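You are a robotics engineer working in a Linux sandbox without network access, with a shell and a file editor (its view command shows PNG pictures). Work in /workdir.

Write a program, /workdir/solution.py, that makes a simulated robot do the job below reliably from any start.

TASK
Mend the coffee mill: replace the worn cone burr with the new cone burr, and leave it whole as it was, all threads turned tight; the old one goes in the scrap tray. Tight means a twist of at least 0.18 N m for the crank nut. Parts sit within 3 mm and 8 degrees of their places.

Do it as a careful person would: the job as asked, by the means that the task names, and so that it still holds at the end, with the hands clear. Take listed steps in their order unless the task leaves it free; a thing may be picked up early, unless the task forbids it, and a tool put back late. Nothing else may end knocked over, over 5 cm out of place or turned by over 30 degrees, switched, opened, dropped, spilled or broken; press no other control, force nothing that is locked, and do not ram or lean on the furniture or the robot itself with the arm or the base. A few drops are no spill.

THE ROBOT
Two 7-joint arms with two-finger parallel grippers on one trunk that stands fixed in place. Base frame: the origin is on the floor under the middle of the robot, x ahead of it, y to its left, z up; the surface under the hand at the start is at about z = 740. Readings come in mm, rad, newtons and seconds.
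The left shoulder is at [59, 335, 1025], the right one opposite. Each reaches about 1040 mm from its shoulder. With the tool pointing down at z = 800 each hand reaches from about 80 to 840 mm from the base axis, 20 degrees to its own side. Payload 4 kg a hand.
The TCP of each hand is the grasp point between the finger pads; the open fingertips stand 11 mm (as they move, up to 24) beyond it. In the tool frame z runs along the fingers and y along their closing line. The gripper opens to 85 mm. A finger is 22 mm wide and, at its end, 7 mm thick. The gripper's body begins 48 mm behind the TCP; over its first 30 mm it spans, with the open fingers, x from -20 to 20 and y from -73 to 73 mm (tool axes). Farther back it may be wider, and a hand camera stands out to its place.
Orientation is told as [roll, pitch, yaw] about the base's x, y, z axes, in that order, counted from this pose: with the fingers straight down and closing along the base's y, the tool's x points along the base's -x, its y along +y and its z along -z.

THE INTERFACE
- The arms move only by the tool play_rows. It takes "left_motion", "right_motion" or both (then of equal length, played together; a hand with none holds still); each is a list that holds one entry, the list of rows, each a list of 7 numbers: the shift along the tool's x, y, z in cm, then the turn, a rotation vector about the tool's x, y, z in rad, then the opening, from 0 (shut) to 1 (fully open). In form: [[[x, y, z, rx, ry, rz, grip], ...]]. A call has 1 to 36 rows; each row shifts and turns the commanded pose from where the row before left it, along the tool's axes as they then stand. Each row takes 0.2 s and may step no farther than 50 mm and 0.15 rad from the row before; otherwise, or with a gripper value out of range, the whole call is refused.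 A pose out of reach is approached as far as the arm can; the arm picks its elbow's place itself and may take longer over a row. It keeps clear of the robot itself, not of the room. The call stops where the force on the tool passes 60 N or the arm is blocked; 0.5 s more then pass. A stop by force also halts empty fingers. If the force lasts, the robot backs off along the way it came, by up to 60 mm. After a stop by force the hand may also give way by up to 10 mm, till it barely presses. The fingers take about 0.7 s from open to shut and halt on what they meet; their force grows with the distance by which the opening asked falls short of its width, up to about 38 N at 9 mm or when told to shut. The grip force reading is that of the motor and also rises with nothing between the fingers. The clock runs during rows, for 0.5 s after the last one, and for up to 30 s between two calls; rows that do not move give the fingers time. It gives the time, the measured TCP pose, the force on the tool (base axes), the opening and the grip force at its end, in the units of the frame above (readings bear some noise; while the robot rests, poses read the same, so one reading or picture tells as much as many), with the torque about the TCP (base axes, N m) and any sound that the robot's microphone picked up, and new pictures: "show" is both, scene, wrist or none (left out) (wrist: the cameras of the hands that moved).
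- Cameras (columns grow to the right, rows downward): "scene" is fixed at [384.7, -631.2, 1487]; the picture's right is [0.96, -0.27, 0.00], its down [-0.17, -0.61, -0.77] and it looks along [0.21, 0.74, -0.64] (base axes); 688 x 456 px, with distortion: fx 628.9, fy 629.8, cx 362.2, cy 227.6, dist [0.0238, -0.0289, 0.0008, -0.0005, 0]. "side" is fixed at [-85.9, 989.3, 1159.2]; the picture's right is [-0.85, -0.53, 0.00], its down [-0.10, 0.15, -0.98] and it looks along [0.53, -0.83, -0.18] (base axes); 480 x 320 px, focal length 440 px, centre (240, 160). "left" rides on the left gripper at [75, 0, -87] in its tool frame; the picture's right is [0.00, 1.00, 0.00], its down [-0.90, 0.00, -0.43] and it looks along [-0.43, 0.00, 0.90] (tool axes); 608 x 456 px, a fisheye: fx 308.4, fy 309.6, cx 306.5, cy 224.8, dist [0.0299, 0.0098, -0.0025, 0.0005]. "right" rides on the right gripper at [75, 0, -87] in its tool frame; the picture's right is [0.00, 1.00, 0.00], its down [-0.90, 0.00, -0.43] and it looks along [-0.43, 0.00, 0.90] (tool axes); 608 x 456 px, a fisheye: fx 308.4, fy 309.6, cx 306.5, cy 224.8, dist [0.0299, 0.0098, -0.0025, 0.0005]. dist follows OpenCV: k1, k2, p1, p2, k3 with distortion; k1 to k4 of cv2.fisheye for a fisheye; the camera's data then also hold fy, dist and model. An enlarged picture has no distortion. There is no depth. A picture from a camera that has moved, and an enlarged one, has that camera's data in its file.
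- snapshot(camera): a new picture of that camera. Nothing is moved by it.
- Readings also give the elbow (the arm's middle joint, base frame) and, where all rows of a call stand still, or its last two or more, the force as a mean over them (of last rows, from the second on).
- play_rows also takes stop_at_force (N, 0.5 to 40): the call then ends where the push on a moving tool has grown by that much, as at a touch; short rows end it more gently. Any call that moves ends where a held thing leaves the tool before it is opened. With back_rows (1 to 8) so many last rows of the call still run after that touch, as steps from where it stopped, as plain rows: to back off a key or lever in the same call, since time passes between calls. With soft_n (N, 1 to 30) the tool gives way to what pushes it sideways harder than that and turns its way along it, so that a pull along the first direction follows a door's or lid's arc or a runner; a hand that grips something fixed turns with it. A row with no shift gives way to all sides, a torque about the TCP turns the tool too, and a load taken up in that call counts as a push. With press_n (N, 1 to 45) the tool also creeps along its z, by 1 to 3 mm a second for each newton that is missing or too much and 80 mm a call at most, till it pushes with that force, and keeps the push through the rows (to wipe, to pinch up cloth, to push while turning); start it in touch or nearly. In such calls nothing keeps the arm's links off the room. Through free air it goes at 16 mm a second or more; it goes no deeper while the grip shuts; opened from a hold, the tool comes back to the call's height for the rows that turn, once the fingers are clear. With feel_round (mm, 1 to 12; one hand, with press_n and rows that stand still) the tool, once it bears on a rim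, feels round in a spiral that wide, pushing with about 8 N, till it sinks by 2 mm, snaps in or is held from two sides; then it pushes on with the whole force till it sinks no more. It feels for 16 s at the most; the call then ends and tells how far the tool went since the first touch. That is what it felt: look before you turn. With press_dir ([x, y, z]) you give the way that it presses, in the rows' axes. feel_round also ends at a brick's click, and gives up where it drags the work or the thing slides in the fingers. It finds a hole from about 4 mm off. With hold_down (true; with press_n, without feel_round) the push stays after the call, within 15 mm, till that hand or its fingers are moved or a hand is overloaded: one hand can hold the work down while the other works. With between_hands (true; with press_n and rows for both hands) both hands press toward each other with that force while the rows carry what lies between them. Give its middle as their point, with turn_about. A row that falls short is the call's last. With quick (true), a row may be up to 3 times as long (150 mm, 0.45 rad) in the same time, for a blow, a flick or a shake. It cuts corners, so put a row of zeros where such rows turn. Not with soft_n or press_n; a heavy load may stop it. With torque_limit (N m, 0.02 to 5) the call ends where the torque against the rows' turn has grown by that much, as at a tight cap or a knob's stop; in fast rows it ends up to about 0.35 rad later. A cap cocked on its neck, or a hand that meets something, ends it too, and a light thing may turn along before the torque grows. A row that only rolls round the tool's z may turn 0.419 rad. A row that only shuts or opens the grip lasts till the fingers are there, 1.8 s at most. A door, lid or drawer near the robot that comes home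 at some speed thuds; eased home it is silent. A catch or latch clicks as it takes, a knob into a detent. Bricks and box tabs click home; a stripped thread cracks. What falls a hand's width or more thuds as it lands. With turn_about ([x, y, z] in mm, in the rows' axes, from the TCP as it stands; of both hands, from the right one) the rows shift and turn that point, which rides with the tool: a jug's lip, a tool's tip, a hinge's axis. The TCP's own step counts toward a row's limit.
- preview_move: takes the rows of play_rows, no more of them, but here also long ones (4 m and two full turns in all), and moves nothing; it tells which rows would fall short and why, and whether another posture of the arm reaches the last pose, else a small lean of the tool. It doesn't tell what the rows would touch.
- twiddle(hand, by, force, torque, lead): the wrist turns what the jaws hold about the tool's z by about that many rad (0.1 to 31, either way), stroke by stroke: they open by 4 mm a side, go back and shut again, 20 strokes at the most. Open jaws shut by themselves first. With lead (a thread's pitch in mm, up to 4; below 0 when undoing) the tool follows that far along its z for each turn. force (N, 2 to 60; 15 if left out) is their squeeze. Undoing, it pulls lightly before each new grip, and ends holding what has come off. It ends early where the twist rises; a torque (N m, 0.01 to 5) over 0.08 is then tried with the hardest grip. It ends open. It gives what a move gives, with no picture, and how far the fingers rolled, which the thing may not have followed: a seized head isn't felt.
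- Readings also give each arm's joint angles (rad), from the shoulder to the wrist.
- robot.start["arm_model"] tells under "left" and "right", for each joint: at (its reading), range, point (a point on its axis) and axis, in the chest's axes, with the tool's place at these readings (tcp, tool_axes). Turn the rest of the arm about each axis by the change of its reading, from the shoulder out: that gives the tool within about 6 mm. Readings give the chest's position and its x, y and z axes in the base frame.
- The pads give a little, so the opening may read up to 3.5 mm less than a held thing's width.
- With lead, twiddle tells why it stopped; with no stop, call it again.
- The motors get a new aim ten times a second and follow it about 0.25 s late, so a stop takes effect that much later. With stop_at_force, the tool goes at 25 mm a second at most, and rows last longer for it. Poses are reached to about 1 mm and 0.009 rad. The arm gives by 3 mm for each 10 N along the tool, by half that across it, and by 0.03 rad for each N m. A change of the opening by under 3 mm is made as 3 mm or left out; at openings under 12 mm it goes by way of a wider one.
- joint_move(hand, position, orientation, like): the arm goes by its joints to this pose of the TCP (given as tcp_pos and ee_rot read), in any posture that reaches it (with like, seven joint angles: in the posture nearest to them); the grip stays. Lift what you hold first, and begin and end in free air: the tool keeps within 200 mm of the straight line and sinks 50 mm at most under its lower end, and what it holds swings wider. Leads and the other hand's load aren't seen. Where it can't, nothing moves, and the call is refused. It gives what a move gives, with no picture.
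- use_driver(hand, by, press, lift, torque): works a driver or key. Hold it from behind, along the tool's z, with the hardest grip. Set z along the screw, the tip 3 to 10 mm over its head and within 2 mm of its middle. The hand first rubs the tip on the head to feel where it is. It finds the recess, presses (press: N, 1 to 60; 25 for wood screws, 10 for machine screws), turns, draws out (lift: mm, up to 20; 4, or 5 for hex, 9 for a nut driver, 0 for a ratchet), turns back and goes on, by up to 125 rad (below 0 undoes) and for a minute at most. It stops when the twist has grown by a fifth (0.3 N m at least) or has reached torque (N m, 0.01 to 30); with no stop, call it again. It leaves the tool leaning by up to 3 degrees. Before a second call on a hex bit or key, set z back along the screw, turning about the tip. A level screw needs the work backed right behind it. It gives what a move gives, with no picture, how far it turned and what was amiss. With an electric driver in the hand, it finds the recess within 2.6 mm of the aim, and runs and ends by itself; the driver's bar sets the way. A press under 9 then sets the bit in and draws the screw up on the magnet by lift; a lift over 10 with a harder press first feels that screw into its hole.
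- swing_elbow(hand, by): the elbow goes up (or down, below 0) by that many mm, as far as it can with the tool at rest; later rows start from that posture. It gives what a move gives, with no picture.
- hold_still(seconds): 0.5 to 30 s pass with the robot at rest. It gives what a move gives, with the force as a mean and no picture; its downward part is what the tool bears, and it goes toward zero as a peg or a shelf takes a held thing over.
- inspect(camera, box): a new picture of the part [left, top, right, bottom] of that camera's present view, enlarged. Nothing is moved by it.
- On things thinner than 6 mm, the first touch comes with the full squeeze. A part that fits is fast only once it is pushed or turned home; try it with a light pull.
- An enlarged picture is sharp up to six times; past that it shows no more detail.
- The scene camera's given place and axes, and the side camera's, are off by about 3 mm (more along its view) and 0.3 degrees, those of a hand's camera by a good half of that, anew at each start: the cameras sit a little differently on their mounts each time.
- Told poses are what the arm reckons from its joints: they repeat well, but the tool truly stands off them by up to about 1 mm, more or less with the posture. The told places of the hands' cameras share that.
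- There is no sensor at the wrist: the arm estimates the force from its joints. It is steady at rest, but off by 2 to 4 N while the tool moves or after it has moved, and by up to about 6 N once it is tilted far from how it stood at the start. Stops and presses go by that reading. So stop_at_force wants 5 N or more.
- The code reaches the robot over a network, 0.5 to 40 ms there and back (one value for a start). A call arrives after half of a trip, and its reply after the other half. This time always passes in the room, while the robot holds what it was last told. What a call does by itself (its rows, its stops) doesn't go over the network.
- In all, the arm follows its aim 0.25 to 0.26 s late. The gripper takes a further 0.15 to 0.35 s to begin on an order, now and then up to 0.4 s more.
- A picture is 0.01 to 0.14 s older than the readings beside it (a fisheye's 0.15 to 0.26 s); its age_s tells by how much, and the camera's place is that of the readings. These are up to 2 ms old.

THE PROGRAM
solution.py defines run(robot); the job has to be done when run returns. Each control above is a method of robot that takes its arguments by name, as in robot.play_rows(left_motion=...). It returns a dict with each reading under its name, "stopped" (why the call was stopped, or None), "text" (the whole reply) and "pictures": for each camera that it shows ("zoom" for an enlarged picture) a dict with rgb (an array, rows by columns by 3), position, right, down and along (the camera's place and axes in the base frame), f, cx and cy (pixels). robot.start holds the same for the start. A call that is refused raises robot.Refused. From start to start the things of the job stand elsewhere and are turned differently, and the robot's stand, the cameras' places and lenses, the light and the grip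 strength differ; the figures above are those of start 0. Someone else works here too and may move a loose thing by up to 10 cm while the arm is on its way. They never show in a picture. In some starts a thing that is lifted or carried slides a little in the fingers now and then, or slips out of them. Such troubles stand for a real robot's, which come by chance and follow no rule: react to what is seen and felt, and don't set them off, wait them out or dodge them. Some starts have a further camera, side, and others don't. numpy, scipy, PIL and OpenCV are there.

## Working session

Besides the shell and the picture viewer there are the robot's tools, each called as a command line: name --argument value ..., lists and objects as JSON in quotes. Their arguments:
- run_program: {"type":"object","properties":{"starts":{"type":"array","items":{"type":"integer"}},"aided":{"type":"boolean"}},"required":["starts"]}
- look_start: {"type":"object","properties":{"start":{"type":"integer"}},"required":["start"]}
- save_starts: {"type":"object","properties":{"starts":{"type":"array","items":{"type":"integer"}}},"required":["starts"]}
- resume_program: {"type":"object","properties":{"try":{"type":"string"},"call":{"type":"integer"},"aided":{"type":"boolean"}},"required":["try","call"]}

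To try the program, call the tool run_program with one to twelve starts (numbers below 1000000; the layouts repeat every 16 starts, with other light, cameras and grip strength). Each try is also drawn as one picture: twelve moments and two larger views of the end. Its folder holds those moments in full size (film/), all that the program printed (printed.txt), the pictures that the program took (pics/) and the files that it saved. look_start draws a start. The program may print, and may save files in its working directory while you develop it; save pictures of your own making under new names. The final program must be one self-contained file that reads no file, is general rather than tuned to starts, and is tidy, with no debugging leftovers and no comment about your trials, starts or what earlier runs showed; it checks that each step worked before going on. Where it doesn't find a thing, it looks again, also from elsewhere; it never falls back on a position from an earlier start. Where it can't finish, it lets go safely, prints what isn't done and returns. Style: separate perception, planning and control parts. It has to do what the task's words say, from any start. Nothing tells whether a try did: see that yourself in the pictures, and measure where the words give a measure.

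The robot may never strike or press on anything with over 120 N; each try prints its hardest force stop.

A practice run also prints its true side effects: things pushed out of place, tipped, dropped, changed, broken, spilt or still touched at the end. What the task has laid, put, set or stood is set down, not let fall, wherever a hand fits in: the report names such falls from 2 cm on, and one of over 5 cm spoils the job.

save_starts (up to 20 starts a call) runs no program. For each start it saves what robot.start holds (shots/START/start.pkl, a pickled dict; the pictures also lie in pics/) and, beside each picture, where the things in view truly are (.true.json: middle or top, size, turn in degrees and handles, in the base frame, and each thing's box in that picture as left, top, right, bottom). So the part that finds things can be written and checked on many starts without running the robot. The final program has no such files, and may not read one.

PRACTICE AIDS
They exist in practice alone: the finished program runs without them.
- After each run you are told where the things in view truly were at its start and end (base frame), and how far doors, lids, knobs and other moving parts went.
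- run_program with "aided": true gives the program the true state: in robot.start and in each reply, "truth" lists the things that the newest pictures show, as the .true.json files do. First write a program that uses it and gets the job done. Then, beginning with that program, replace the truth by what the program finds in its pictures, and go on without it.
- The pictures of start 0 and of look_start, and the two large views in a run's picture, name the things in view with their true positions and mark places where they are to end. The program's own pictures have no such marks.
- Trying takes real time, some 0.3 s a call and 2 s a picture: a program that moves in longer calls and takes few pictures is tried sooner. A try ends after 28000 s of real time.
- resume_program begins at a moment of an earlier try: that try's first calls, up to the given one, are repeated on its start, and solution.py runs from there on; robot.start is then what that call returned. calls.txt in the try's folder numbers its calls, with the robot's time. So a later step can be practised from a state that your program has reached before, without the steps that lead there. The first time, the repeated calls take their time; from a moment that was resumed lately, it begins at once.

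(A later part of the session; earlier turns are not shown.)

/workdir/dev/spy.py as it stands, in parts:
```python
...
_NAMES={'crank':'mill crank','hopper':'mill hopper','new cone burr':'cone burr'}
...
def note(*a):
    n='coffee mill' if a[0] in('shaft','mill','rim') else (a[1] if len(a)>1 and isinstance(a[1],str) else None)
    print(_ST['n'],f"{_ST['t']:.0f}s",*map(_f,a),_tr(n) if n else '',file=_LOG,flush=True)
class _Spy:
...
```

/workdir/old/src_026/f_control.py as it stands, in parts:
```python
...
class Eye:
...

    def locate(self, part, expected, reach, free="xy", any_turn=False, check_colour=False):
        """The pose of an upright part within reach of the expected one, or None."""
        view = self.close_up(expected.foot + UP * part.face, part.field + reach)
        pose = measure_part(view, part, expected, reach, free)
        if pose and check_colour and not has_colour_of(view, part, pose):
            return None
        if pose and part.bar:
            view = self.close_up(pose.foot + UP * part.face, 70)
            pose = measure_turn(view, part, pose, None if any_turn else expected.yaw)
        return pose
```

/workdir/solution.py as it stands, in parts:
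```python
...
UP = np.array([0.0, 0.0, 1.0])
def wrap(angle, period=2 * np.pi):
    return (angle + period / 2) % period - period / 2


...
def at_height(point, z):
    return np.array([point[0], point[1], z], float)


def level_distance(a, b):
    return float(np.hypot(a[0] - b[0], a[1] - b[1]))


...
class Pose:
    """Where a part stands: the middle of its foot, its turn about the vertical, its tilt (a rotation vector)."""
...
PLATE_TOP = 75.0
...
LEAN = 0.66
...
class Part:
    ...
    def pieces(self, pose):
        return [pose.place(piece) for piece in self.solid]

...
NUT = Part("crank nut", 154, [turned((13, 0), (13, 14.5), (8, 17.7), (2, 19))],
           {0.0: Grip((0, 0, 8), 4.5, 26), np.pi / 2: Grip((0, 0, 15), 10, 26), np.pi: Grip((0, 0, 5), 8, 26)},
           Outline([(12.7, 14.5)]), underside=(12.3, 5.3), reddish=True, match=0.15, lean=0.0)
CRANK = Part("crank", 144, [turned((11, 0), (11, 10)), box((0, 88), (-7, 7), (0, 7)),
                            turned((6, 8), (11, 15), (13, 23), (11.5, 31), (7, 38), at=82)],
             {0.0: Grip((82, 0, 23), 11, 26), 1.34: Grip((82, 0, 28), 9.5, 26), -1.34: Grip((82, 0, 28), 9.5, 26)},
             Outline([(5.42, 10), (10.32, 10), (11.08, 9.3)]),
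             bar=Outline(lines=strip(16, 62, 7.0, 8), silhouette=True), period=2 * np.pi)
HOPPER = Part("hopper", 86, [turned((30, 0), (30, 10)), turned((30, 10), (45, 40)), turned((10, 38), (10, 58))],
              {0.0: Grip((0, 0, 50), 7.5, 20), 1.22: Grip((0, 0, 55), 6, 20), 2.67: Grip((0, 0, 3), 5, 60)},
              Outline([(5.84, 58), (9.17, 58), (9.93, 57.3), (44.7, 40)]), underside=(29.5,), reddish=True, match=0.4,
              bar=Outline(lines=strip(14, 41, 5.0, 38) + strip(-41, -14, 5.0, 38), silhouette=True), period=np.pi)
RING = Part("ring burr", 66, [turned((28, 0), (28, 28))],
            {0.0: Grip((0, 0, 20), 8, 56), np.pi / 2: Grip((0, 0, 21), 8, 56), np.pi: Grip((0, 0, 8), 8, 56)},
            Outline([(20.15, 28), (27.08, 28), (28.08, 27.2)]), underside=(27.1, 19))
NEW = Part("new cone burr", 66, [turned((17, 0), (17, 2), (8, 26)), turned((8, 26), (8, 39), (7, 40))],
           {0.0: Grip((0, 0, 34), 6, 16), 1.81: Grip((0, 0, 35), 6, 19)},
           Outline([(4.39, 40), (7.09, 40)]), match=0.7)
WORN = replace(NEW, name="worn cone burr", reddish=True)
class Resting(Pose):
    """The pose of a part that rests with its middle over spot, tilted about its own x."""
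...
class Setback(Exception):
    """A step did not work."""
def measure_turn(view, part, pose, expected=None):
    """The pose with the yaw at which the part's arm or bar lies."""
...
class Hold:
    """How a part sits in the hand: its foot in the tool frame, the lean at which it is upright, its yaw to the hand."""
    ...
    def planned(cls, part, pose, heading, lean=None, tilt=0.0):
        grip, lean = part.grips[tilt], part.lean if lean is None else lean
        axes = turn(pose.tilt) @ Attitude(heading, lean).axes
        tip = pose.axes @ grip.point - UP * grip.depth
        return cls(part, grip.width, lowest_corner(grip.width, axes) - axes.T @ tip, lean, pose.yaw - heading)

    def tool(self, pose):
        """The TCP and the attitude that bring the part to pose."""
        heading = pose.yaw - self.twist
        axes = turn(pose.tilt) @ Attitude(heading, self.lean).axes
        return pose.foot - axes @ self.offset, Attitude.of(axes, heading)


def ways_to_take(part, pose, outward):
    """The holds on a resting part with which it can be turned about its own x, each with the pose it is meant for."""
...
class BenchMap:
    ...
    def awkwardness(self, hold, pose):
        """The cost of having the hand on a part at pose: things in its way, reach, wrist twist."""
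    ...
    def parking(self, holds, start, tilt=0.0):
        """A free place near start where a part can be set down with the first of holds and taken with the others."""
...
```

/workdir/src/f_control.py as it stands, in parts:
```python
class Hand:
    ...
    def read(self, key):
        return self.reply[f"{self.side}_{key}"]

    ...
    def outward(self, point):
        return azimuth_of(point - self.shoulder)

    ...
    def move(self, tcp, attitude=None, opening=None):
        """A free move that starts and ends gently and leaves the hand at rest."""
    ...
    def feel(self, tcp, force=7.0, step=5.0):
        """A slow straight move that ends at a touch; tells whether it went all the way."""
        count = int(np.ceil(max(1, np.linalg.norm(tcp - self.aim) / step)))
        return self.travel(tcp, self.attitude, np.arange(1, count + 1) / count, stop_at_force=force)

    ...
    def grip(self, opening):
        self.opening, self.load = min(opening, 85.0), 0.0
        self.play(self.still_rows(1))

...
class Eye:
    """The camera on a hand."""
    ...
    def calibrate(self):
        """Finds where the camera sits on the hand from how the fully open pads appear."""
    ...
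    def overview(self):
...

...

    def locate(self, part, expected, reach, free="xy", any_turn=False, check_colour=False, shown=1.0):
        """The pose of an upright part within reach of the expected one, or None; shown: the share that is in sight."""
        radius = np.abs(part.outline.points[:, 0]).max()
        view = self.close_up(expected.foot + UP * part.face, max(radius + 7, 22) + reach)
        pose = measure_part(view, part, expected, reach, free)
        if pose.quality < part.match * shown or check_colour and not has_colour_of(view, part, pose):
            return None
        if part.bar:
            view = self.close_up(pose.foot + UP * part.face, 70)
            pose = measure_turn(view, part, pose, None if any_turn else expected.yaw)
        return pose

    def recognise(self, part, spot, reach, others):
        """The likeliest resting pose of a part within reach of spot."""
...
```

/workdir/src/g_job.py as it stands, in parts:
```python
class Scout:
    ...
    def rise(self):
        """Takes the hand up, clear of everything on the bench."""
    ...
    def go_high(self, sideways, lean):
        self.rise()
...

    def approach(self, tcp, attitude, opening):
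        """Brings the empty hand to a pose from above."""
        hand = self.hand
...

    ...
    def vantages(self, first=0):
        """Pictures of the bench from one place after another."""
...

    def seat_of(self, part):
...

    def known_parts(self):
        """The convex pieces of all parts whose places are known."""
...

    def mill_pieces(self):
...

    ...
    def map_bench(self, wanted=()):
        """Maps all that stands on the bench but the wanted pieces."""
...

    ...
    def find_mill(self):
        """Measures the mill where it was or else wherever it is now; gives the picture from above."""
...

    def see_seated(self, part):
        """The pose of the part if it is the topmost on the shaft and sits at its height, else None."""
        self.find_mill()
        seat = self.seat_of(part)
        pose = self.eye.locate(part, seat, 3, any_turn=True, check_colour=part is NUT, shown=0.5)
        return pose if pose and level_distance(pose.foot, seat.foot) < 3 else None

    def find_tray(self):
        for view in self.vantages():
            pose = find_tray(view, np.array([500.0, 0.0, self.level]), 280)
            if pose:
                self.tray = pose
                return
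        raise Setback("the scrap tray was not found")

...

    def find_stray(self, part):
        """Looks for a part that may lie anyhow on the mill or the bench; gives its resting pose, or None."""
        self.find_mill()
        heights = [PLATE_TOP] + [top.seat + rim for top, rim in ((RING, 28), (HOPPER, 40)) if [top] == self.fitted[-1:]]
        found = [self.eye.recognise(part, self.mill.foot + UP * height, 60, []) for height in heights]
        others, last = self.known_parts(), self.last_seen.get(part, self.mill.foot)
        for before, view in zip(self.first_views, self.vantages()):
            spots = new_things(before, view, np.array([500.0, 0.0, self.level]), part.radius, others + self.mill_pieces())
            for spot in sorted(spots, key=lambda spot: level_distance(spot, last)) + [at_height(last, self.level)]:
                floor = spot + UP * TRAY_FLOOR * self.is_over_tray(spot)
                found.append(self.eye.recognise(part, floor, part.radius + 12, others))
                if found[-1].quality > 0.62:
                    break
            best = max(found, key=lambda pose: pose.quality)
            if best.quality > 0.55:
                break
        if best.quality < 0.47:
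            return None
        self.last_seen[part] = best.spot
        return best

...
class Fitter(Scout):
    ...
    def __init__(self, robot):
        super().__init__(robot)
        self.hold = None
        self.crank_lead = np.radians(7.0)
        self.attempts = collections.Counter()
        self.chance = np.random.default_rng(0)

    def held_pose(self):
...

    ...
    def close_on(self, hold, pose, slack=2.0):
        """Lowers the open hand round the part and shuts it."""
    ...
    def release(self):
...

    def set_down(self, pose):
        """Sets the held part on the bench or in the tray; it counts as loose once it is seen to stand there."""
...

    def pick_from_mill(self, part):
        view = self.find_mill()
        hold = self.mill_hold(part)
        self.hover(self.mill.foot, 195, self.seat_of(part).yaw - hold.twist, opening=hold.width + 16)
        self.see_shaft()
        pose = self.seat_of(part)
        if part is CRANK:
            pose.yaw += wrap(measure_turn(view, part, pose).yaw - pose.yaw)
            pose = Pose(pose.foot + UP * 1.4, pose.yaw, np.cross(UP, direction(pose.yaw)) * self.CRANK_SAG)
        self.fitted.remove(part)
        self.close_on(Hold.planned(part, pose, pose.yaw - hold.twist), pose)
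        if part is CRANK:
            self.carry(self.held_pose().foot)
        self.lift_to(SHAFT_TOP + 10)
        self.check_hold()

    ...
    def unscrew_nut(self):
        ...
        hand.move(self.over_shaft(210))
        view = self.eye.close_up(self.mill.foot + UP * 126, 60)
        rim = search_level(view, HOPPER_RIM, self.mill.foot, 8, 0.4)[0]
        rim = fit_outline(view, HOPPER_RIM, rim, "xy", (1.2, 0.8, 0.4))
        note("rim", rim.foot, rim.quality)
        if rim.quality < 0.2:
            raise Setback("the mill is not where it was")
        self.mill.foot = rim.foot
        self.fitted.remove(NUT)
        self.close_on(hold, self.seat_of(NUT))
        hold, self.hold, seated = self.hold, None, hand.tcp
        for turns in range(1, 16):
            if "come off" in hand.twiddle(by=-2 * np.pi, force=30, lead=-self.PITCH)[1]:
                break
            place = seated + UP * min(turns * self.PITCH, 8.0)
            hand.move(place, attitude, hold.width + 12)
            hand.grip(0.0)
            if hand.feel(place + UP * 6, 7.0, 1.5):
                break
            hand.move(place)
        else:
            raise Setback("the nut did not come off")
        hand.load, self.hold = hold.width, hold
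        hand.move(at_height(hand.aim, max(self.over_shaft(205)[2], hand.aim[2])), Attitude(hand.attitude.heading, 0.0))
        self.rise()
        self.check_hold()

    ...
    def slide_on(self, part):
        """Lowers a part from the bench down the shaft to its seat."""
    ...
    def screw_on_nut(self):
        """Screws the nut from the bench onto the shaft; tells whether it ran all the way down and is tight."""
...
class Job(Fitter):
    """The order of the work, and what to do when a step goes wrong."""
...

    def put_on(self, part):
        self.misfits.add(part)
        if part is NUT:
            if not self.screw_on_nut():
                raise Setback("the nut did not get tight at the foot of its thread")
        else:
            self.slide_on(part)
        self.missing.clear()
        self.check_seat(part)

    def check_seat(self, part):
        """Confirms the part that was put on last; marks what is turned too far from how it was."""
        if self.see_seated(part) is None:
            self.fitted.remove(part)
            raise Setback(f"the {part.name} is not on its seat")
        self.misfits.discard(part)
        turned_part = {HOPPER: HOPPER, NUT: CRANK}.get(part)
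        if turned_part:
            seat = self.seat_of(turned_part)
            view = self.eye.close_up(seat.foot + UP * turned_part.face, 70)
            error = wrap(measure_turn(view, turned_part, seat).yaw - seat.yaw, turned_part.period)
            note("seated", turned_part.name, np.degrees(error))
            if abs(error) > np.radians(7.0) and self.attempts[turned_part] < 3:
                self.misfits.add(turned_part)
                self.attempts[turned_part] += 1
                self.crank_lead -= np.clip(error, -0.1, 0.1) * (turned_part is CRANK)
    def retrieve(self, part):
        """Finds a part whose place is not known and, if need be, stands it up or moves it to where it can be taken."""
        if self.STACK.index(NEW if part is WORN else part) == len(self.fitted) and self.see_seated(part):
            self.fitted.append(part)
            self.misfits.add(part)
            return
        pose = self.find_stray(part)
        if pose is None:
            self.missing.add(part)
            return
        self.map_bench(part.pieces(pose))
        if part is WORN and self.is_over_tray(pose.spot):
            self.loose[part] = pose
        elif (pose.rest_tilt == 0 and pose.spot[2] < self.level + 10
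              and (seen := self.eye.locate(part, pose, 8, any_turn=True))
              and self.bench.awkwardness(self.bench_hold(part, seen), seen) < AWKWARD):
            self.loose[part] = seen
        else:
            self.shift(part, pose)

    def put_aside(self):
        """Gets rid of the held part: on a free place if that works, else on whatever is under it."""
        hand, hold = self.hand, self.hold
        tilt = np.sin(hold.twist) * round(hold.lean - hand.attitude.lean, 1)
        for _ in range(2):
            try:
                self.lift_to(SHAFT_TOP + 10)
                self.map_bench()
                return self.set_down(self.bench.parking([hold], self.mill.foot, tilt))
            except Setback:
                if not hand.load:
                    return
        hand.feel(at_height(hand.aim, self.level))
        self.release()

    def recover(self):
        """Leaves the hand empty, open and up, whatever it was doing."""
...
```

```bash
cd /workdir && python3 - <<'E'
p='src/g_job.py'; s=open(p).read()
a=s.index("    def see_seated("); b=s.index("    def find_tray(self):")
s=s[:a]+s[b:]
a=s.index("    def find_stray("); b=s.index("        others, last = self.known_parts()")
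s=s[:a]+'''    def sight_on_mill(self, part):
        """The likeliest poses of a part on the mill's plate and on the rim of the topmost part."""
        self.find_mill()
        heights, top = [PLATE_TOP], self.fitted[-1:]
        if top == [RING] and part in (HOPPER, NUT) or top == [HOPPER] and part is CRANK:
            heights.append(top[0].seat + top[0].solid[len(top[0].solid) // 2][:, 2].max())
        for height in heights:
            spot = self.mill.foot + UP * height
            others = [piece for piece in self.known_parts() + self.mill_pieces() if piece[:, 2].max() > spot[2] + 2]
            pose = self.eye.recognise(part, spot, 60, others)
            pose.quality -= 0.1
            yield pose

    def find_stray(self, part):
        """Looks for a part that may lie anyhow on the mill or the bench; gives its resting pose, or None."""
        found = list(self.sight_on_mill(part))
'''+s[b:]
s=s.replace("heights.append(top[0].seat + top[0].solid[len(top[0].solid) // 2][:, 2].max())","heights.append(top[0].seat + max(top[0].outline.circles)[1])")
s=s.replace("""        self.fitted.remove(part)
        self.close_on(Hold.planned(part, pose, pose.yaw - hold.twist), pose)
""","""        self.close_on_fitted(Hold.planned(part, pose, pose.yaw - hold.twist), pose)
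        self.fitted.remove(part)
""")
s=s.replace("""        self.fitted.remove(NUT)
        self.close_on(hold, self.seat_of(NUT))
""","""        self.close_on_fitted(hold, self.seat_of(NUT))
""")
s=s.replace("""        hand.load, self.hold = hold.width, hold
        hand.move(at_height(hand.aim, max(""","""        hand.load, self.hold = hold.width, hold
        self.fitted.remove(NUT)
        hand.move(at_height(hand.aim, max(""")
s=s.replace('''    def pick_from_mill(self, part):''','''    def close_on_fitted(self, hold, pose):
        """Grips the topmost part on the shaft; one that was only presumed there counts as lost if that fails."""
        try:
            self.close_on(hold, pose)
        except Setback:
            if hold.part is self.presumed:
                self.fitted.remove(hold.part)
            raise
        finally:
            self.presumed = None

    def pick_from_mill(self, part):''')
s=s.replace("        self.hold = None\n        self.crank_lead","        self.hold = self.presumed = None\n        self.crank_lead")
a=s.index("    def put_on(self, part):"); b=s.index("        pose = self.find_stray(part)")
s=s[:a]+'''    def put_on(self, part):
        self.misfits.add(part)
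        if part is not NUT:
            self.slide_on(part)
        elif not self.screw_on_nut():
            raise Setback("the nut did not get tight at the foot of its thread")
        self.misfits.discard(part)
        self.missing.clear()
        view = self.find_mill()
        if part in (HOPPER, NUT):
            self.check_turn(view, CRANK if part is NUT else part)

    def check_turn(self, view, part):
        """Marks a fitted part to be put on again if it is turned too far from how it was."""
        seat = self.seat_of(part)
        error = wrap(measure_turn(view, part, seat).yaw - seat.yaw, part.period)
        note("seated", part.name, np.degrees(error))
        if abs(error) > np.radians(7.0) and self.attempts[part] < 3:
            self.misfits.add(part)
            self.attempts[part] += 1
            self.crank_lead -= np.clip(error, -0.1, 0.1) * (part is CRANK)

    def retrieve(self, part):
        """Finds a part whose place is not known and, if need be, stands it up or moves it to where it can be taken."""
'''+s[b:]
s=s.replace("""        hand.feel(at_height(hand.aim, self.level))
        self.release()
""","""        hand.feel(at_height(hand.aim, self.level))
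""")
s=s.replace("""        self.hold = None
        hand.grip(max(hand.opening, 42.0))
""","""        if self.hold and level_distance(self.held_pose().foot, self.mill.foot) < 8:
            self.presumed = self.hold.part
            self.fitted.append(self.presumed)
            self.misfits.add(self.presumed)
        hand.grip(max(hand.opening, self.hold.width + 16 if self.hold else 42.0))
        self.hold = None
""")
open(p,'w').write(s)
p='src/f_control.py'; s=open(p).read()
s=s.replace(", check_colour=False, shown=1.0):",", check_colour=False):").replace("or None; shown: the share that is in sight.","or None.").replace("part.match * shown","part.match")
open(p,'w').write(s)
E
cat > dev/xlib.py <<'E'

def dev_job(robot):
    job=Job(robot); side='left' if robot.start['left_tcp_pos'][1]<450 else 'right'
    h=job.hand=job.hands[side]; h.opening=85; job.eye=Eye(h)
    job.go_high(0,LEAN); job.eye.calibrate(); job.level=739.2
    job.first_views=list(job.vantages()); job.go_high(0,0); job.eye.overview(); T=_ST['T']
    job.mill=Pose(at_height(T['coffee mill']['centre'],job.level),np.radians(T['coffee mill']['yaw']))
    job.fitted=[]; job.find_tray()
    for p in (NUT,CRANK,HOPPER,RING,WORN,NEW):
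        t=T[_NAMES.get(p.name,p.name)]
        job.loose[p]=Resting(p,at_height(t['centre'],t['foot_top_z'][0]-0.8),np.radians(t['yaw']),0.0)
    return job
def dev_retrieve(job,part,n=8):
    for k in range(n):
        if part in job.loose or part in job.missing or part in job.fitted: break
        try: note('STEP',part.name,'retrieve'); job.retrieve(part)
        except Setback as s:
            note('setback',part.name,str(s)); job.attempts[part]+=1; job.recover()
    job.attempts[part]=0; job.go_high(0,0); job.eye.overview(); note('RESULT',part.name,part in job.loose,k)
    return part in job.loose
E
cat > dev/x4.py <<'E'

def run(robot):
    job=dev_job(_Spy(robot)); h=job.hand
    for part in PARTS:
        pose=job.loose.pop(part); job.map_bench(part.pieces(pose)); b=job.bench; out=h.outward(pose.foot)
        for step,(t0,t1) in enumerate(((0.0,list(part.grips)[1]),(list(part.grips)[1],list(part.grips)[-1]))):
            if step and abs(t1)<=abs(t0): break
            if step:
                pose=job.find_stray(part); job.map_bench(part.pieces(pose)); b=job.bench; out=h.outward(pose.foot)
            tt=t0+np.clip(t1-t0,-1.6,1.6)
            ways=[w for w in ways_to_take(part,pose,out) if -0.61<w[0].lean-np.sin(w[0].twist)*tt<1.01] if not step else \
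                 [(Hold.planned(part,pose,out+wrap(pose.yaw-sd*np.pi/2-out),ln+sd*t0,t0),pose) for sd,ln in ((1,1.0),(-1,-0.6))]
            hold,p=min(ways,key=lambda w:b.awkwardness(*w)); note('plan',part.name,b.awkwardness(hold,p))
            try:
                tcp,att=hold.tool(p); job.approach(tcp+UP*70,att,hold.width+16); job.close_on(hold,p,7); job.rise()
                job.set_down(b.parking([job.hold],pose.spot,tt))
            except Setback as s: note('setback',part.name,str(s)); job.recover(); break
        dev_retrieve(job,part)
    note('end')
E
(cat src/[a-g]_*.py dev/spy.py dev/xlib.py dev/x4.py; echo "PARTS=(RING,NUT,NEW,CRANK,HOPPER)") > solution.py
cat > dev/lg.sh <<'E'
#!/bin/sh
# usage: lg.sh run [pattern]
grep -E "${2:-STEP|setback|INJ|RESULT|recognise|shift|short|blocked|text|plan|parking|seated}" /workdir/runs/$1/log.txt | sed -E 's/([0-9]{3})\.[0-9]+/\1/g; s/ burr//g' | cut -c1-${3:-150}; tail -4 /workdir/runs/$1/printed.txt
E
chmod +x dev/lg.sh
```

```text
(no output)
```

resume_program --try "runs/026_start0" --call 159 --aided true

```text
start 0: the program ran to its end; ended at 1287 s after 460 calls; force stops 0; side effects: none; picture: runs/029_start0/film.png
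truly, at the start (base frame, mm): coffee mill middle [678.0, 29.0, 822.0], turned -72.0 degrees; cone burr middle [634.0, -106.0, 760.0], turned 164.0 degrees; ring burr middle [678.0, 29.0, 820.0], turned -72.0 degrees; mill hopper middle [678.0, 29.0, 855.0], turned -72.0 degrees; mill crank middle [691.0, -11.0, 903.0], turned -72.0 degrees; crank nut middle [678.0, 29.0, 903.0], turned -72.0 degrees; worn cone burr middle [678.0, 29.0, 826.0], turned -72.0 degrees; scrap tray top [516.0, 54.0, 744.0], turned -90.0 degrees; valve needle middle [611.0, 231.0, 798.0], turned -90.0 degrees; tower shelf middle [421.0, 324.0, 760.0], turned -90.0 degrees; upper post middle [611.0, 278.0, 811.0], turned -90.0 degrees; piston seal middle [531.0, -221.0, 744.0], turned -90.0 degrees; dome nut middle [341.0, 284.0, 749.0], turned -90.0 degrees; tower shelf middle [511.0, 324.0, 760.0], turned -90.0 degrees; upper post middle [611.0, 324.0, 811.0], turned -90.0 degrees; shelf rest middle [466.0, 324.0, 747.0], turned -90.0 degrees
truly, at the end (base frame, mm): coffee mill middle [678.0, 29.0, 822.0], turned -72.0 degrees; cone burr middle [336.0, -157.0, 760.0], turned 134.0 degrees; ring burr middle [555.0, -136.0, 754.0], turned -113.0 degrees; mill hopper middle [338.0, -53.0, 769.0], turned -128.0 degrees; mill crank middle [457.0, -89.0, 759.0], turned -137.0 degrees; crank nut middle [574.0, -60.0, 749.0], turned -118.0 degrees; worn cone burr middle [516.0, 56.0, 764.0], turned -77.0 degrees; scrap tray top [516.0, 54.0, 744.0], turned -90.0 degrees; scrap tray middle [516.0, 54.0, 750.0], turned -90.0 degrees; valve needle middle [611.0, 231.0, 798.0], turned -90.0 degrees; piston seal middle [531.0, -221.0, 744.0], turned -90.0 degrees; upper post middle [611.0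, 278.0, 811.0], turned -90.0 degrees; spacer ring middle [621.0, -221.0, 744.0], turned -90.0 degrees; piston middle [716.0, -221.0, 804.0], turned -90.0 degrees; upper post middle [611.0, 324.0, 811.0], turned -90.0 degrees; spare group head middle [606.0, -486.0, 819.0], turned -90.0 degrees
```

```bash
cd /workdir && dev/lg.sh 029_start0 | grep -v "recognise.*\[678 [23][0-9].* 814\]"
```

```text
16 554s plan ring 0.01  <T 555 -137 z740 y-92 t0>
22 570s parking ring [362 92.00 739] -0.60 1.57 169  <T 555 -137 z740 y-92 t0>
35 595s recognise ring [346 108 739] [362 95.87 739] 56.15 90.00 0.68 1.15  <T 364 95 z729 y-124 t90>
37 597s plan ring 24237  <T 364 95 z729 y-124 t90>
40 610s short [367 92.93 851] [-0.08 -0.63 9.49] left hand out of reach, approached as far as the arm can: row 5 (row 5: joint 4 at its end (1 is at t
43 614s short [367 92.93 781] [3.52 -2.73 66.39] left hand out of reach, approached as far as the arm can: row 2 (row 2: joint 4 at its end (1 is at t
44 615s short [367 92.93 781] [4.02 -3.13 65.29] left hand out of reach, approached as far as the arm can: row 1 (row 1: joint 4 at its end (1 is at t
44 615s setback ring something is in the way of the ring  <T 364 95 z729 y-124 t90>
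47 621s STEP ring retrieve  <T 364 95 z729 y-124 t90>
55 637s recognise ring [348 108 739] [362 96.80 739] 56.15 90.00 0.70 1.15  <T 364 95 z729 y-124 t90>
57 639s shift ring [370 91.94 781] [-0.59 -0.60 0.00] True 0.64  <T 364 95 z729 y-124 t90>
64 656s parking ring [554 -136 739] -1.00 0.00 203  <T 364 95 z729 y-124 t90>
73 677s RESULT ring True 1  <T 555 -136 z740 y-113 t0>
75 679s plan crank nut 28.90  <T 567 -52 z740 y-77 t0>
81 694s parking crank nut [350 80.00 739] -0.60 1.57 144  <T 567 -52 z740 y-77 t0>
94 720s recognise crank nut [340 86.00 739] [344 83.40 739] 232 90.00 0.63 1.43  <T 349 80 z736 y-124 t90>
96 722s plan crank nut 278  <T 349 80 z736 y-124 t90>
102 737s parking crank nut [374 -256 739] -1.40 3.14 723  <T 349 80 z736 y-124 t90>
106 749s setback crank nut something is in the way under the crank nut  <T 349 80 z736 y-124 t90>
110 763s parking crank nut [578 -64.00 739] -0.80 3.10 709  <T 493 0 z1031 y-75 t56>
118 787s parking crank nut [578 -64.00 739] -0.80 3.10 709  <T 494 0 z1031 y-75 t56>
127 811s STEP crank nut retrieve  <T 494 0 z1031 y-75 t56>
134 819s recognise crank nut [578 -66.00 739] [573 -58.63 739] 0.00 0.00 0.80 1.51  <T 574 -60 z740 y-118 t0>
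139 822s RESULT crank nut True 1  <T 574 -60 z740 y-118 t0>
141 823s plan new cone 10.05  <T 634 -106 z740 y164 t0>
147 838s parking new cone [326 80.00 739] -0.40 1.60 215  <T 634 -106 z740 y164 t0>
152 853s STEP new cone retrieve  <T 634 -106 z740 y164 t0>
160 864s recognise new cone [344 76.00 739] [322 79.40 739] 72.19 103 0.61 1.17  <T 328 77 z726 y-76 t105>
161 864s recognise new cone [308 86.00 739] [322 79.77 739] 72.19 103 0.60 1.17  <T 328 77 z726 y-76 t105>
162 864s recognise new cone [330 288 739] [334 274 739] 300 103 0.31 1.49  <T 328 77 z726 y-76 t105>
163 864s recognise new cone [610 288 739] [607 294 739] 0.00 103 0.44 2.20  <T 328 77 z726 y-76 t105>
164 864s recognise new cone [326 80.00 739] [322 79.43 739] 72.19 103 0.60 1.17  <T 328 77 z726 y-76 t105>
166 868s shift new cone [340 73.59 767] [-0.31 -0.60 0.00] True 23.01  <T 328 77 z726 y-76 t105>
173 885s parking new cone [338 -160 739] -1.20 0.21 122  <T 328 77 z726 y-76 t105>
179 900s STEP new cone retrieve  <T 328 77 z726 y-76 t105>
187 911s recognise new cone [314 -172 739] [336 -156 739] 0.00 0.00 0.69 1.03  <T 336 -157 z740 y134 t0>
192 914s RESULT new cone True 2  <T 336 -157 z740 y134 t0>
194 916s plan crank 76570  <T 457 -89 z740 y-137 t0>
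195 918s short [430 -119 974] [18.29 47.76 33.50] left hand out of reach, approached as far as the arm can: row 8 (row 8: joint 6 at its end (1 is at 
196 919s short [430 -119 974] [15.59 46.46 29.20] left hand out of reach, approached as far as the arm can: row 2 (row 2: joint 6 at its end (1 is at 
196 919s setback crank a pose was not reached  <T 457 -89 z740 y-137 t0>
197 919s STEP crank retrieve  <T 457 -89 z740 y-137 t0>
204 929s recognise crank [724 -328 739] [764 -349 739] 88.24 -76.78 0.47 1.00  <T 457 -89 z740 y-137 t0>
205 929s recognise crank [738 -400 739] [764 -348 739] 88.24 -76.78 0.47 1.00  <T 457 -89 z740 y-137 t0>
206 929s recognise crank [678 29.05 739] [643 39.65 739] 104 76.78 0.48 1.60  <T 457 -89 z740 y-137 t0>
209 935s recognise crank [678 29.05 739] [660 -4.51 739] 296 -76.78 0.44 1.64  <T 457 -89 z740 y-137 t0>
212 938s recognise crank [900 250 739] [873 197 739] 204 76.78 0.48 1.31  <T 457 -89 z740 y-137 t0>
213 938s recognise crank [678 29.05 739] [650 16.69 739] 288 -76.78 0.46 1.69  <T 457 -89 z740 y-137 t0>
216 943s recognise crank [858 -166 739] [840 -208 739] 152 -76.78 0.56 1.16  <T 457 -89 z740 y-137 t0>
217 943s recognise crank [900 -280 739] [868 -341 739] 136 0.00 0.60 1.30  <T 457 -89 z740 y-137 t0>
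218 943s recognise crank [242 -318 739] [178 -275 739] 216 76.78 0.31 1.37  <T 457 -89 z740 y-137 t0>
219 943s recognise crank [100 288 739] [128 309 739] 304 -76.78 0.30 1.18  <T 457 -89 z740 y-137 t0>
220 943s recognise crank [100 -250 739] [161 -306 739] 216 0.00 0.34 1.40  <T 457 -89 z740 y-137 t0>
221 943s recognise crank [100 -332 739] [153 -314 739] 216 0.00 0.34 1.40  <T 457 -89 z740 y-137 t0>
222 943s recognise crank [678 29.05 739] [648 18.45 739] 108 76.78 0.51 1.55  <T 457 -89 z740 y-137 t0>
225 952s shift crank [841 -312 777] [0.81 0.33 -0.00] False 124919  <T 457 -89 z740 y-137 t0>
226 955s short [841 -312 974] [-247 213 58.40] left hand out of reach, approached as far as the arm can: row 8 (row 8: joint 4 at its end (1 is at the
227 956s short [841 -312 974] [-245 211 56.30] left hand out of reach, approached as far as the arm can: row 2 (row 2: joint 4 at its end (1 is at the
227 956s setback crank a pose was not reached  <T 457 -89 z740 y-137 t0>
228 957s STEP crank retrieve  <T 457 -89 z740 y-137 t0>
235 966s recognise crank [868 -341 739] [829 -345 739] 148 -76.78 0.51 1.18  <T 457 -89 z740 y-137 t0>
238 970s recognise crank [868 -341 739] [894 -377 739] 152 -76.78 0.53 1.18  <T 457 -89 z740 y-137 t0>
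241 973s recognise crank [560 72.00 739] [616 24.30 739] 108 0.00 0.53 1.18  <T 457 -89 z740 y-137 t0>
242 973s recognise crank [634 328 739] [598 283 739] 272 -76.78 0.49 1.51  <T 457 -89 z740 y-137 t0>
243 973s recognise crank [868 -341 739] [838 -327 739] 172 -76.78 0.55 1.19  <T 457 -89 z740 y-137 t0>
245 978s shift crank [797 -331 770] [-1.70 0.00 -0.00] False 118266  <T 457 -89 z740 y-137 t0>
246 981s short [797 -331 974] [-228 238 61.00] left hand out of reach, approached as far as the arm can: row 8 (row 8: joint 4 at its end (1 is at the
247 982s short [797 -331 974] [-227 237 60.10] left hand out of reach, approached as far as the arm can: row 2 (row 2: joint 4 at its end (1 is at the
247 982s setback crank a pose was not reached  <T 457 -89 z740 y-137 t0>
248 982s STEP crank retrieve  <T 457 -89 z740 y-137 t0>
255 991s recognise crank [726 330 739] [694 269 739] 88.24 76.78 0.33 1.39  <T 457 -89 z740 y-137 t0>
256 991s recognise crank [838 -327 739] [900 -308 739] 212 76.78 0.50 1.32  <T 457 -89 z740 y-137 t0>
259 996s recognise crank [838 -327 739] [896 -378 739] 152 -76.78 0.54 1.18  <T 457 -89 z740 y-137 t0>
262 999s recognise crank [838 -327 739] [838 -327 739] 172 -76.78 0.55 1.18  <T 457 -89 z740 y-137 t0>
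265 1003s recognise crank [900 -274 739] [841 -323 739] 140 0.00 0.55 1.25  <T 457 -89 z740 y-137 t0>
266 1003s recognise crank [860 -170 739] [840 -208 739] 152 -76.78 0.55 1.16  <T 457 -89 z740 y-137 t0>
267 1003s recognise crank [846 -98.00 739] [895 -163 739] 184 76.78 0.35 1.74  <T 457 -89 z740 y-137 t0>
268 1003s recognise crank [248 -244 739] [184 -272 739] 36.10 -76.78 0.30 1.35  <T 457 -89 z740 y-137 t0>
269 1003s recognise crank [242 -318 739] [178 -275 739] 216 76.78 0.31 1.40  <T 457 -89 z740 y-137 t0>
270 1003s recognise crank [134 -322 739] [179 -274 739] 212 76.78 0.33 1.33  <T 457 -89 z740 y-137 t0>
271 1003s recognise crank [100 -250 739] [161 -306 739] 216 0.00 0.33 1.42  <T 457 -89 z740 y-137 t0>
272 1003s recognise crank [332 294 739] [354 343 739] 148 0.00 0.57 1.21  <T 457 -89 z740 y-137 t0>
273 1003s recognise crank [838 -327 739] [869 -343 739] 136 0.00 0.59 1.31  <T 457 -89 z740 y-137 t0>
276 1013s shift crank [842 -313 777] [0.81 0.33 -0.00] False 126238  <T 457 -89 z740 y-137 t0>
277 1016s short [842 -313 974] [-250 216 57.40] left hand out of reach, approached as far as the arm can: row 8 (row 8: joint 4 at its end (1 is at th
278 1017s short [842 -313 974] [-248 214 55.90] left hand out of reach, approached as far as the arm can: row 2 (row 2: joint 4 at its end (1 is at th
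278 1017s setback crank a pose was not reached  <T 457 -89 z740 y-137 t0>
279 1018s STEP crank retrieve  <T 457 -89 z740 y-137 t0>
283 1023s recognise crank [677 29.01 814] [653 13.11 814] 284 -76.78 0.42 1.56  <T 457 -89 z740 y-137 t0>
286 1027s recognise crank [738 -400 739] [764 -348 739] 88.24 -76.78 0.48 0.99  <T 457 -89 z740 y-137 t0>
287 1027s recognise crank [724 -328 739] [764 -347 739] 88.24 -76.78 0.49 1.00  <T 457 -89 z740 y-137 t0>
288 1027s recognise crank [100 -368 739] [158 -304 739] 216 0.00 0.39 1.27  <T 457 -89 z740 y-137 t0>
289 1027s recognise crank [869 -343 739] [898 -308 739] 212 76.78 0.51 1.30  <T 457 -89 z740 y-137 t0>
292 1035s recognise crank [606 -400 739] [602 -392 739] 180 -76.78 0.46 2.94  <T 457 -89 z740 y-137 t0>
293 1035s recognise crank [869 -343 739] [896 -378 739] 152 -76.78 0.53 1.18  <T 457 -89 z740 y-137 t0>
296 1039s recognise crank [560 66.00 739] [616 23.60 739] 108 0.00 0.54 1.18  <T 457 -89 z740 y-137 t0>
297 1039s recognise crank [869 -343 739] [838 -327 739] 172 -76.78 0.54 1.19  <T 457 -89 z740 y-137 t0>
300 1044s recognise crank [900 -284 739] [868 -342 739] 136 0.00 0.60 1.31  <T 457 -89 z740 y-137 t0>
301 1044s recognise crank [856 -160 739] [840 -209 739] 152 -76.78 0.55 1.16  <T 457 -89 z740 y-137 t0>
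302 1044s recognise crank [168 -302 739] [175 -279 739] 216 76.78 0.34 1.33  <T 457 -89 z740 y-137 t0>
303 1044s recognise crank [634 376 739] [598 312 739] 268 -76.78 0.47 1.49  <T 457 -89 z740 y-137 t0>
304 1044s recognise crank [100 -330 739] [124 -337 739] 212 0.00 0.33 1.46  <T 457 -89 z740 y-137 t0>
305 1044s recognise crank [326 298 739] [354 343 739] 148 0.00 0.55 1.21  <T 457 -89 z740 y-137 t0>
306 1044s recognise crank [869 -343 739] [869 -343 739] 136 0.00 0.60 1.29  <T 457 -89 z740 y-137 t0>
309 1053s shift crank [842 -313 777] [0.81 0.33 -0.00] False 126238  <T 457 -89 z740 y-137 t0>
310 1056s short [842 -313 974] [-249 216 57.80] left hand out of reach, approached as far as the arm can: row 8 (row 8: joint 4 at its end (1 is at th
311 1057s short [842 -313 974] [-247 213 56.30] left hand out of reach, approached as far as the arm can: row 2 (row 2: joint 4 at its end (1 is at th
311 1057s setback crank a pose was not reached  <T 457 -89 z740 y-137 t0>
312 1058s STEP crank retrieve  <T 457 -89 z740 y-137 t0>
319 1067s recognise crank [869 -343 739] [829 -347 739] 148 -76.78 0.52 1.18  <T 457 -89 z740 y-137 t0>
322 1071s recognise crank [869 -343 739] [896 -378 739] 152 -76.78 0.54 1.18  <T 457 -89 z740 y-137 t0>
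325 1074s recognise crank [560 64.00 739] [616 23.37 739] 108 0.00 0.53 1.18  <T 457 -89 z740 y-137 t0>
326 1074s recognise crank [869 -343 739] [838 -327 739] 172 -76.78 0.56 1.19  <T 457 -89 z740 y-137 t0>
328 1078s shift crank [797 -331 770] [-1.70 0.00 -0.00] False 118266  <T 457 -89 z740 y-137 t0>
329 1081s short [797 -331 974] [-227 238 61.60] left hand out of reach, approached as far as the arm can: row 8 (row 8: joint 4 at its end (1 is at th
330 1082s short [797 -331 974] [-227 236 60.30] left hand out of reach, approached as far as the arm can: row 2 (row 2: joint 4 at its end (1 is at th
330 1082s setback crank a pose was not reached  <T 457 -89 z740 y-137 t0>
331 1082s STEP crank retrieve  <T 457 -89 z740 y-137 t0>
338 1091s recognise crank [614 -400 739] [603 -389 739] 176 -76.78 0.44 2.87  <T 457 -89 z740 y-137 t0>
339 1091s recognise crank [838 -327 739] [829 -345 739] 148 -76.78 0.50 1.18  <T 457 -89 z740 y-137 t0>
342 1096s recognise crank [838 -327 739] [896 -378 739] 152 -76.78 0.53 1.18  <T 457 -89 z740 y-137 t0>
345 1099s recognise crank [838 -327 739] [838 -318 739] 180 -76.78 0.54 1.18  <T 457 -89 z740 y-137 t0>
348 1103s recognise crank [900 -278 739] [869 -343 739] 136 0.00 0.60 1.29  <T 457 -89 z740 y-137 t0>
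349 1103s recognise crank [860 -172 739] [840 -209 739] 152 -76.78 0.55 1.16  <T 457 -89 z740 y-137 t0>
350 1103s recognise crank [250 -298 739] [186 -267 739] 36.10 -76.78 0.30 1.34  <T 457 -89 z740 y-137 t0>
351 1103s recognise crank [128 -318 739] [181 -272 739] 216 76.78 0.34 1.33  <T 457 -89 z740 y-137 t0>
352 1103s recognise crank [100 -250 739] [161 -304 739] 216 0.00 0.34 1.36  <T 457 -89 z740 y-137 t0>
353 1103s recognise crank [392 338 739] [363 373 739] 324 -76.78 0.45 1.39  <T 457 -89 z740 y-137 t0>
354 1103s recognise crank [332 296 739] [353 343 739] 148 0.00 0.55 1.21  <T 457 -89 z740 y-137 t0>
355 1103s recognise crank [838 -327 739] [869 -343 739] 136 0.00 0.61 1.30  <T 457 -89 z740 y-137 t0>
358 1113s shift crank [842 -313 777] [0.81 0.33 -0.00] False 126238  <T 457 -89 z740 y-137 t0>
359 1116s short [842 -313 974] [-250 216 58.20] left hand out of reach, approached as far as the arm can: row 8 (row 8: joint 4 at its end (1 is at th
360 1117s short [842 -313 974] [-247 213 56.60] left hand out of reach, approached as far as the arm can: row 2 (row 2: joint 4 at its end (1 is at th
360 1117s setback crank a pose was not reached  <T 457 -89 z740 y-137 t0>
361 1118s STEP crank retrieve  <T 457 -89 z740 y-137 t0>
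368 1127s recognise crank [869 -343 739] [829 -347 739] 148 -76.78 0.49 1.18  <T 457 -89 z740 y-137 t0>
371 1131s recognise crank [730 -224 739] [728 -239 739] 124 -76.78 0.39 1.27  <T 457 -89 z740 y-137 t0>
372 1131s recognise crank [869 -343 739] [896 -378 739] 152 -76.78 0.53 1.18  <T 457 -89 z740 y-137 t0>
375 1135s recognise crank [869 -343 739] [838 -327 739] 172 -76.78 0.56 1.19  <T 457 -89 z740 y-137 t0>
377 1138s shift crank [797 -331 770] [-1.70 0.00 -0.00] False 118266  <T 457 -89 z740 y-137 t0>
378 1140s short [797 -331 974] [-228 237 61.20] left hand out of reach, approached as far as the arm can: row 8 (row 8: joint 4 at its end (1 is at th
379 1142s short [797 -331 974] [-227 236 60.30] left hand out of reach, approached as far as the arm can: row 2 (row 2: joint 4 at its end (1 is at th
379 1142s setback crank a pose was not reached  <T 457 -89 z740 y-137 t0>
380 1142s STEP crank retrieve  <T 457 -89 z740 y-137 t0>
387 1151s recognise crank [838 -327 739] [829 -347 739] 148 -76.78 0.50 1.18  <T 457 -89 z740 y-137 t0>
390 1155s recognise crank [610 -400 739] [606 -391 739] 4.01 76.78 0.47 2.57  <T 457 -89 z740 y-137 t0>
391 1155s recognise crank [838 -327 739] [896 -378 739] 152 -76.78 0.53 1.18  <T 457 -89 z740 y-137 t0>
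394 1159s recognise crank [838 -327 739] [838 -327 739] 172 -76.78 0.55 1.19  <T 457 -89 z740 y-137 t0>
396 1162s shift crank [797 -331 770] [-1.70 0.00 -0.00] False 118266  <T 457 -89 z740 y-137 t0>
397 1164s short [797 -331 974] [-228 238 60.10] left hand out of reach, approached as far as the arm can: row 8 (row 8: joint 4 at its end (1 is at th
398 1166s short [797 -331 974] [-228 239 60.00] left hand out of reach, approached as far as the arm can: row 2 (row 2: joint 4 at its end (1 is at th
398 1166s setback crank a pose was not reached  <T 457 -89 z740 y-137 t0>
401 1168s RESULT crank False 7  <T 457 -89 z740 y-137 t0>
403 1170s plan hopper 13.63  <T 386 -28 z740 y-114 t0>
409 1184s parking hopper [278 80.00 739] -0.80 1.22 86.74  <T 386 -28 z740 y-114 t0>
423 1210s recognise hopper [268 90.00 739] [280 85.50 739] 44.12 69.90 0.74 1.53  <T 282 84 z712 y-119 t70>
425 1212s plan hopper 36041  <T 282 84 z712 y-119 t70>
428 1225s short [293 71.14 876] [0.27 0.66 58.55] left hand out of reach, approached as far as the arm can: row 2 (row 2: joint 4 at its end (1 is at 
429 1226s short [293 71.14 876] [0.17 0.56 54.65] left hand out of reach, approached as far as the arm can: row 1 (row 1: joint 4 at its end (1 is at 
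429 1226s setback hopper a pose was not reached  <T 282 84 z712 y-119 t70>
432 1230s STEP hopper retrieve  <T 282 84 z712 y-119 t70>
437 1242s recognise hopper [677 28.91 814] [685 48.41 814] 72.19 69.90 0.45 1.60  <T 282 84 z712 y-119 t70>
440 1246s recognise hopper [268 90.00 739] [280 87.00 739] 44.12 69.90 0.75 1.51  <T 282 84 z712 y-119 t70>
442 1248s shift hopper [300 66.30 806] [-0.80 -0.60 0.00] True 0.18  <T 282 84 z712 y-119 t70>
450 1266s parking hopper [338 -52.00 739] -1.40 0.00 101  <T 282 84 z712 y-119 t70>
460 1287s RESULT hopper True 1  <T 338 -53 z740 y-128 t0>
```

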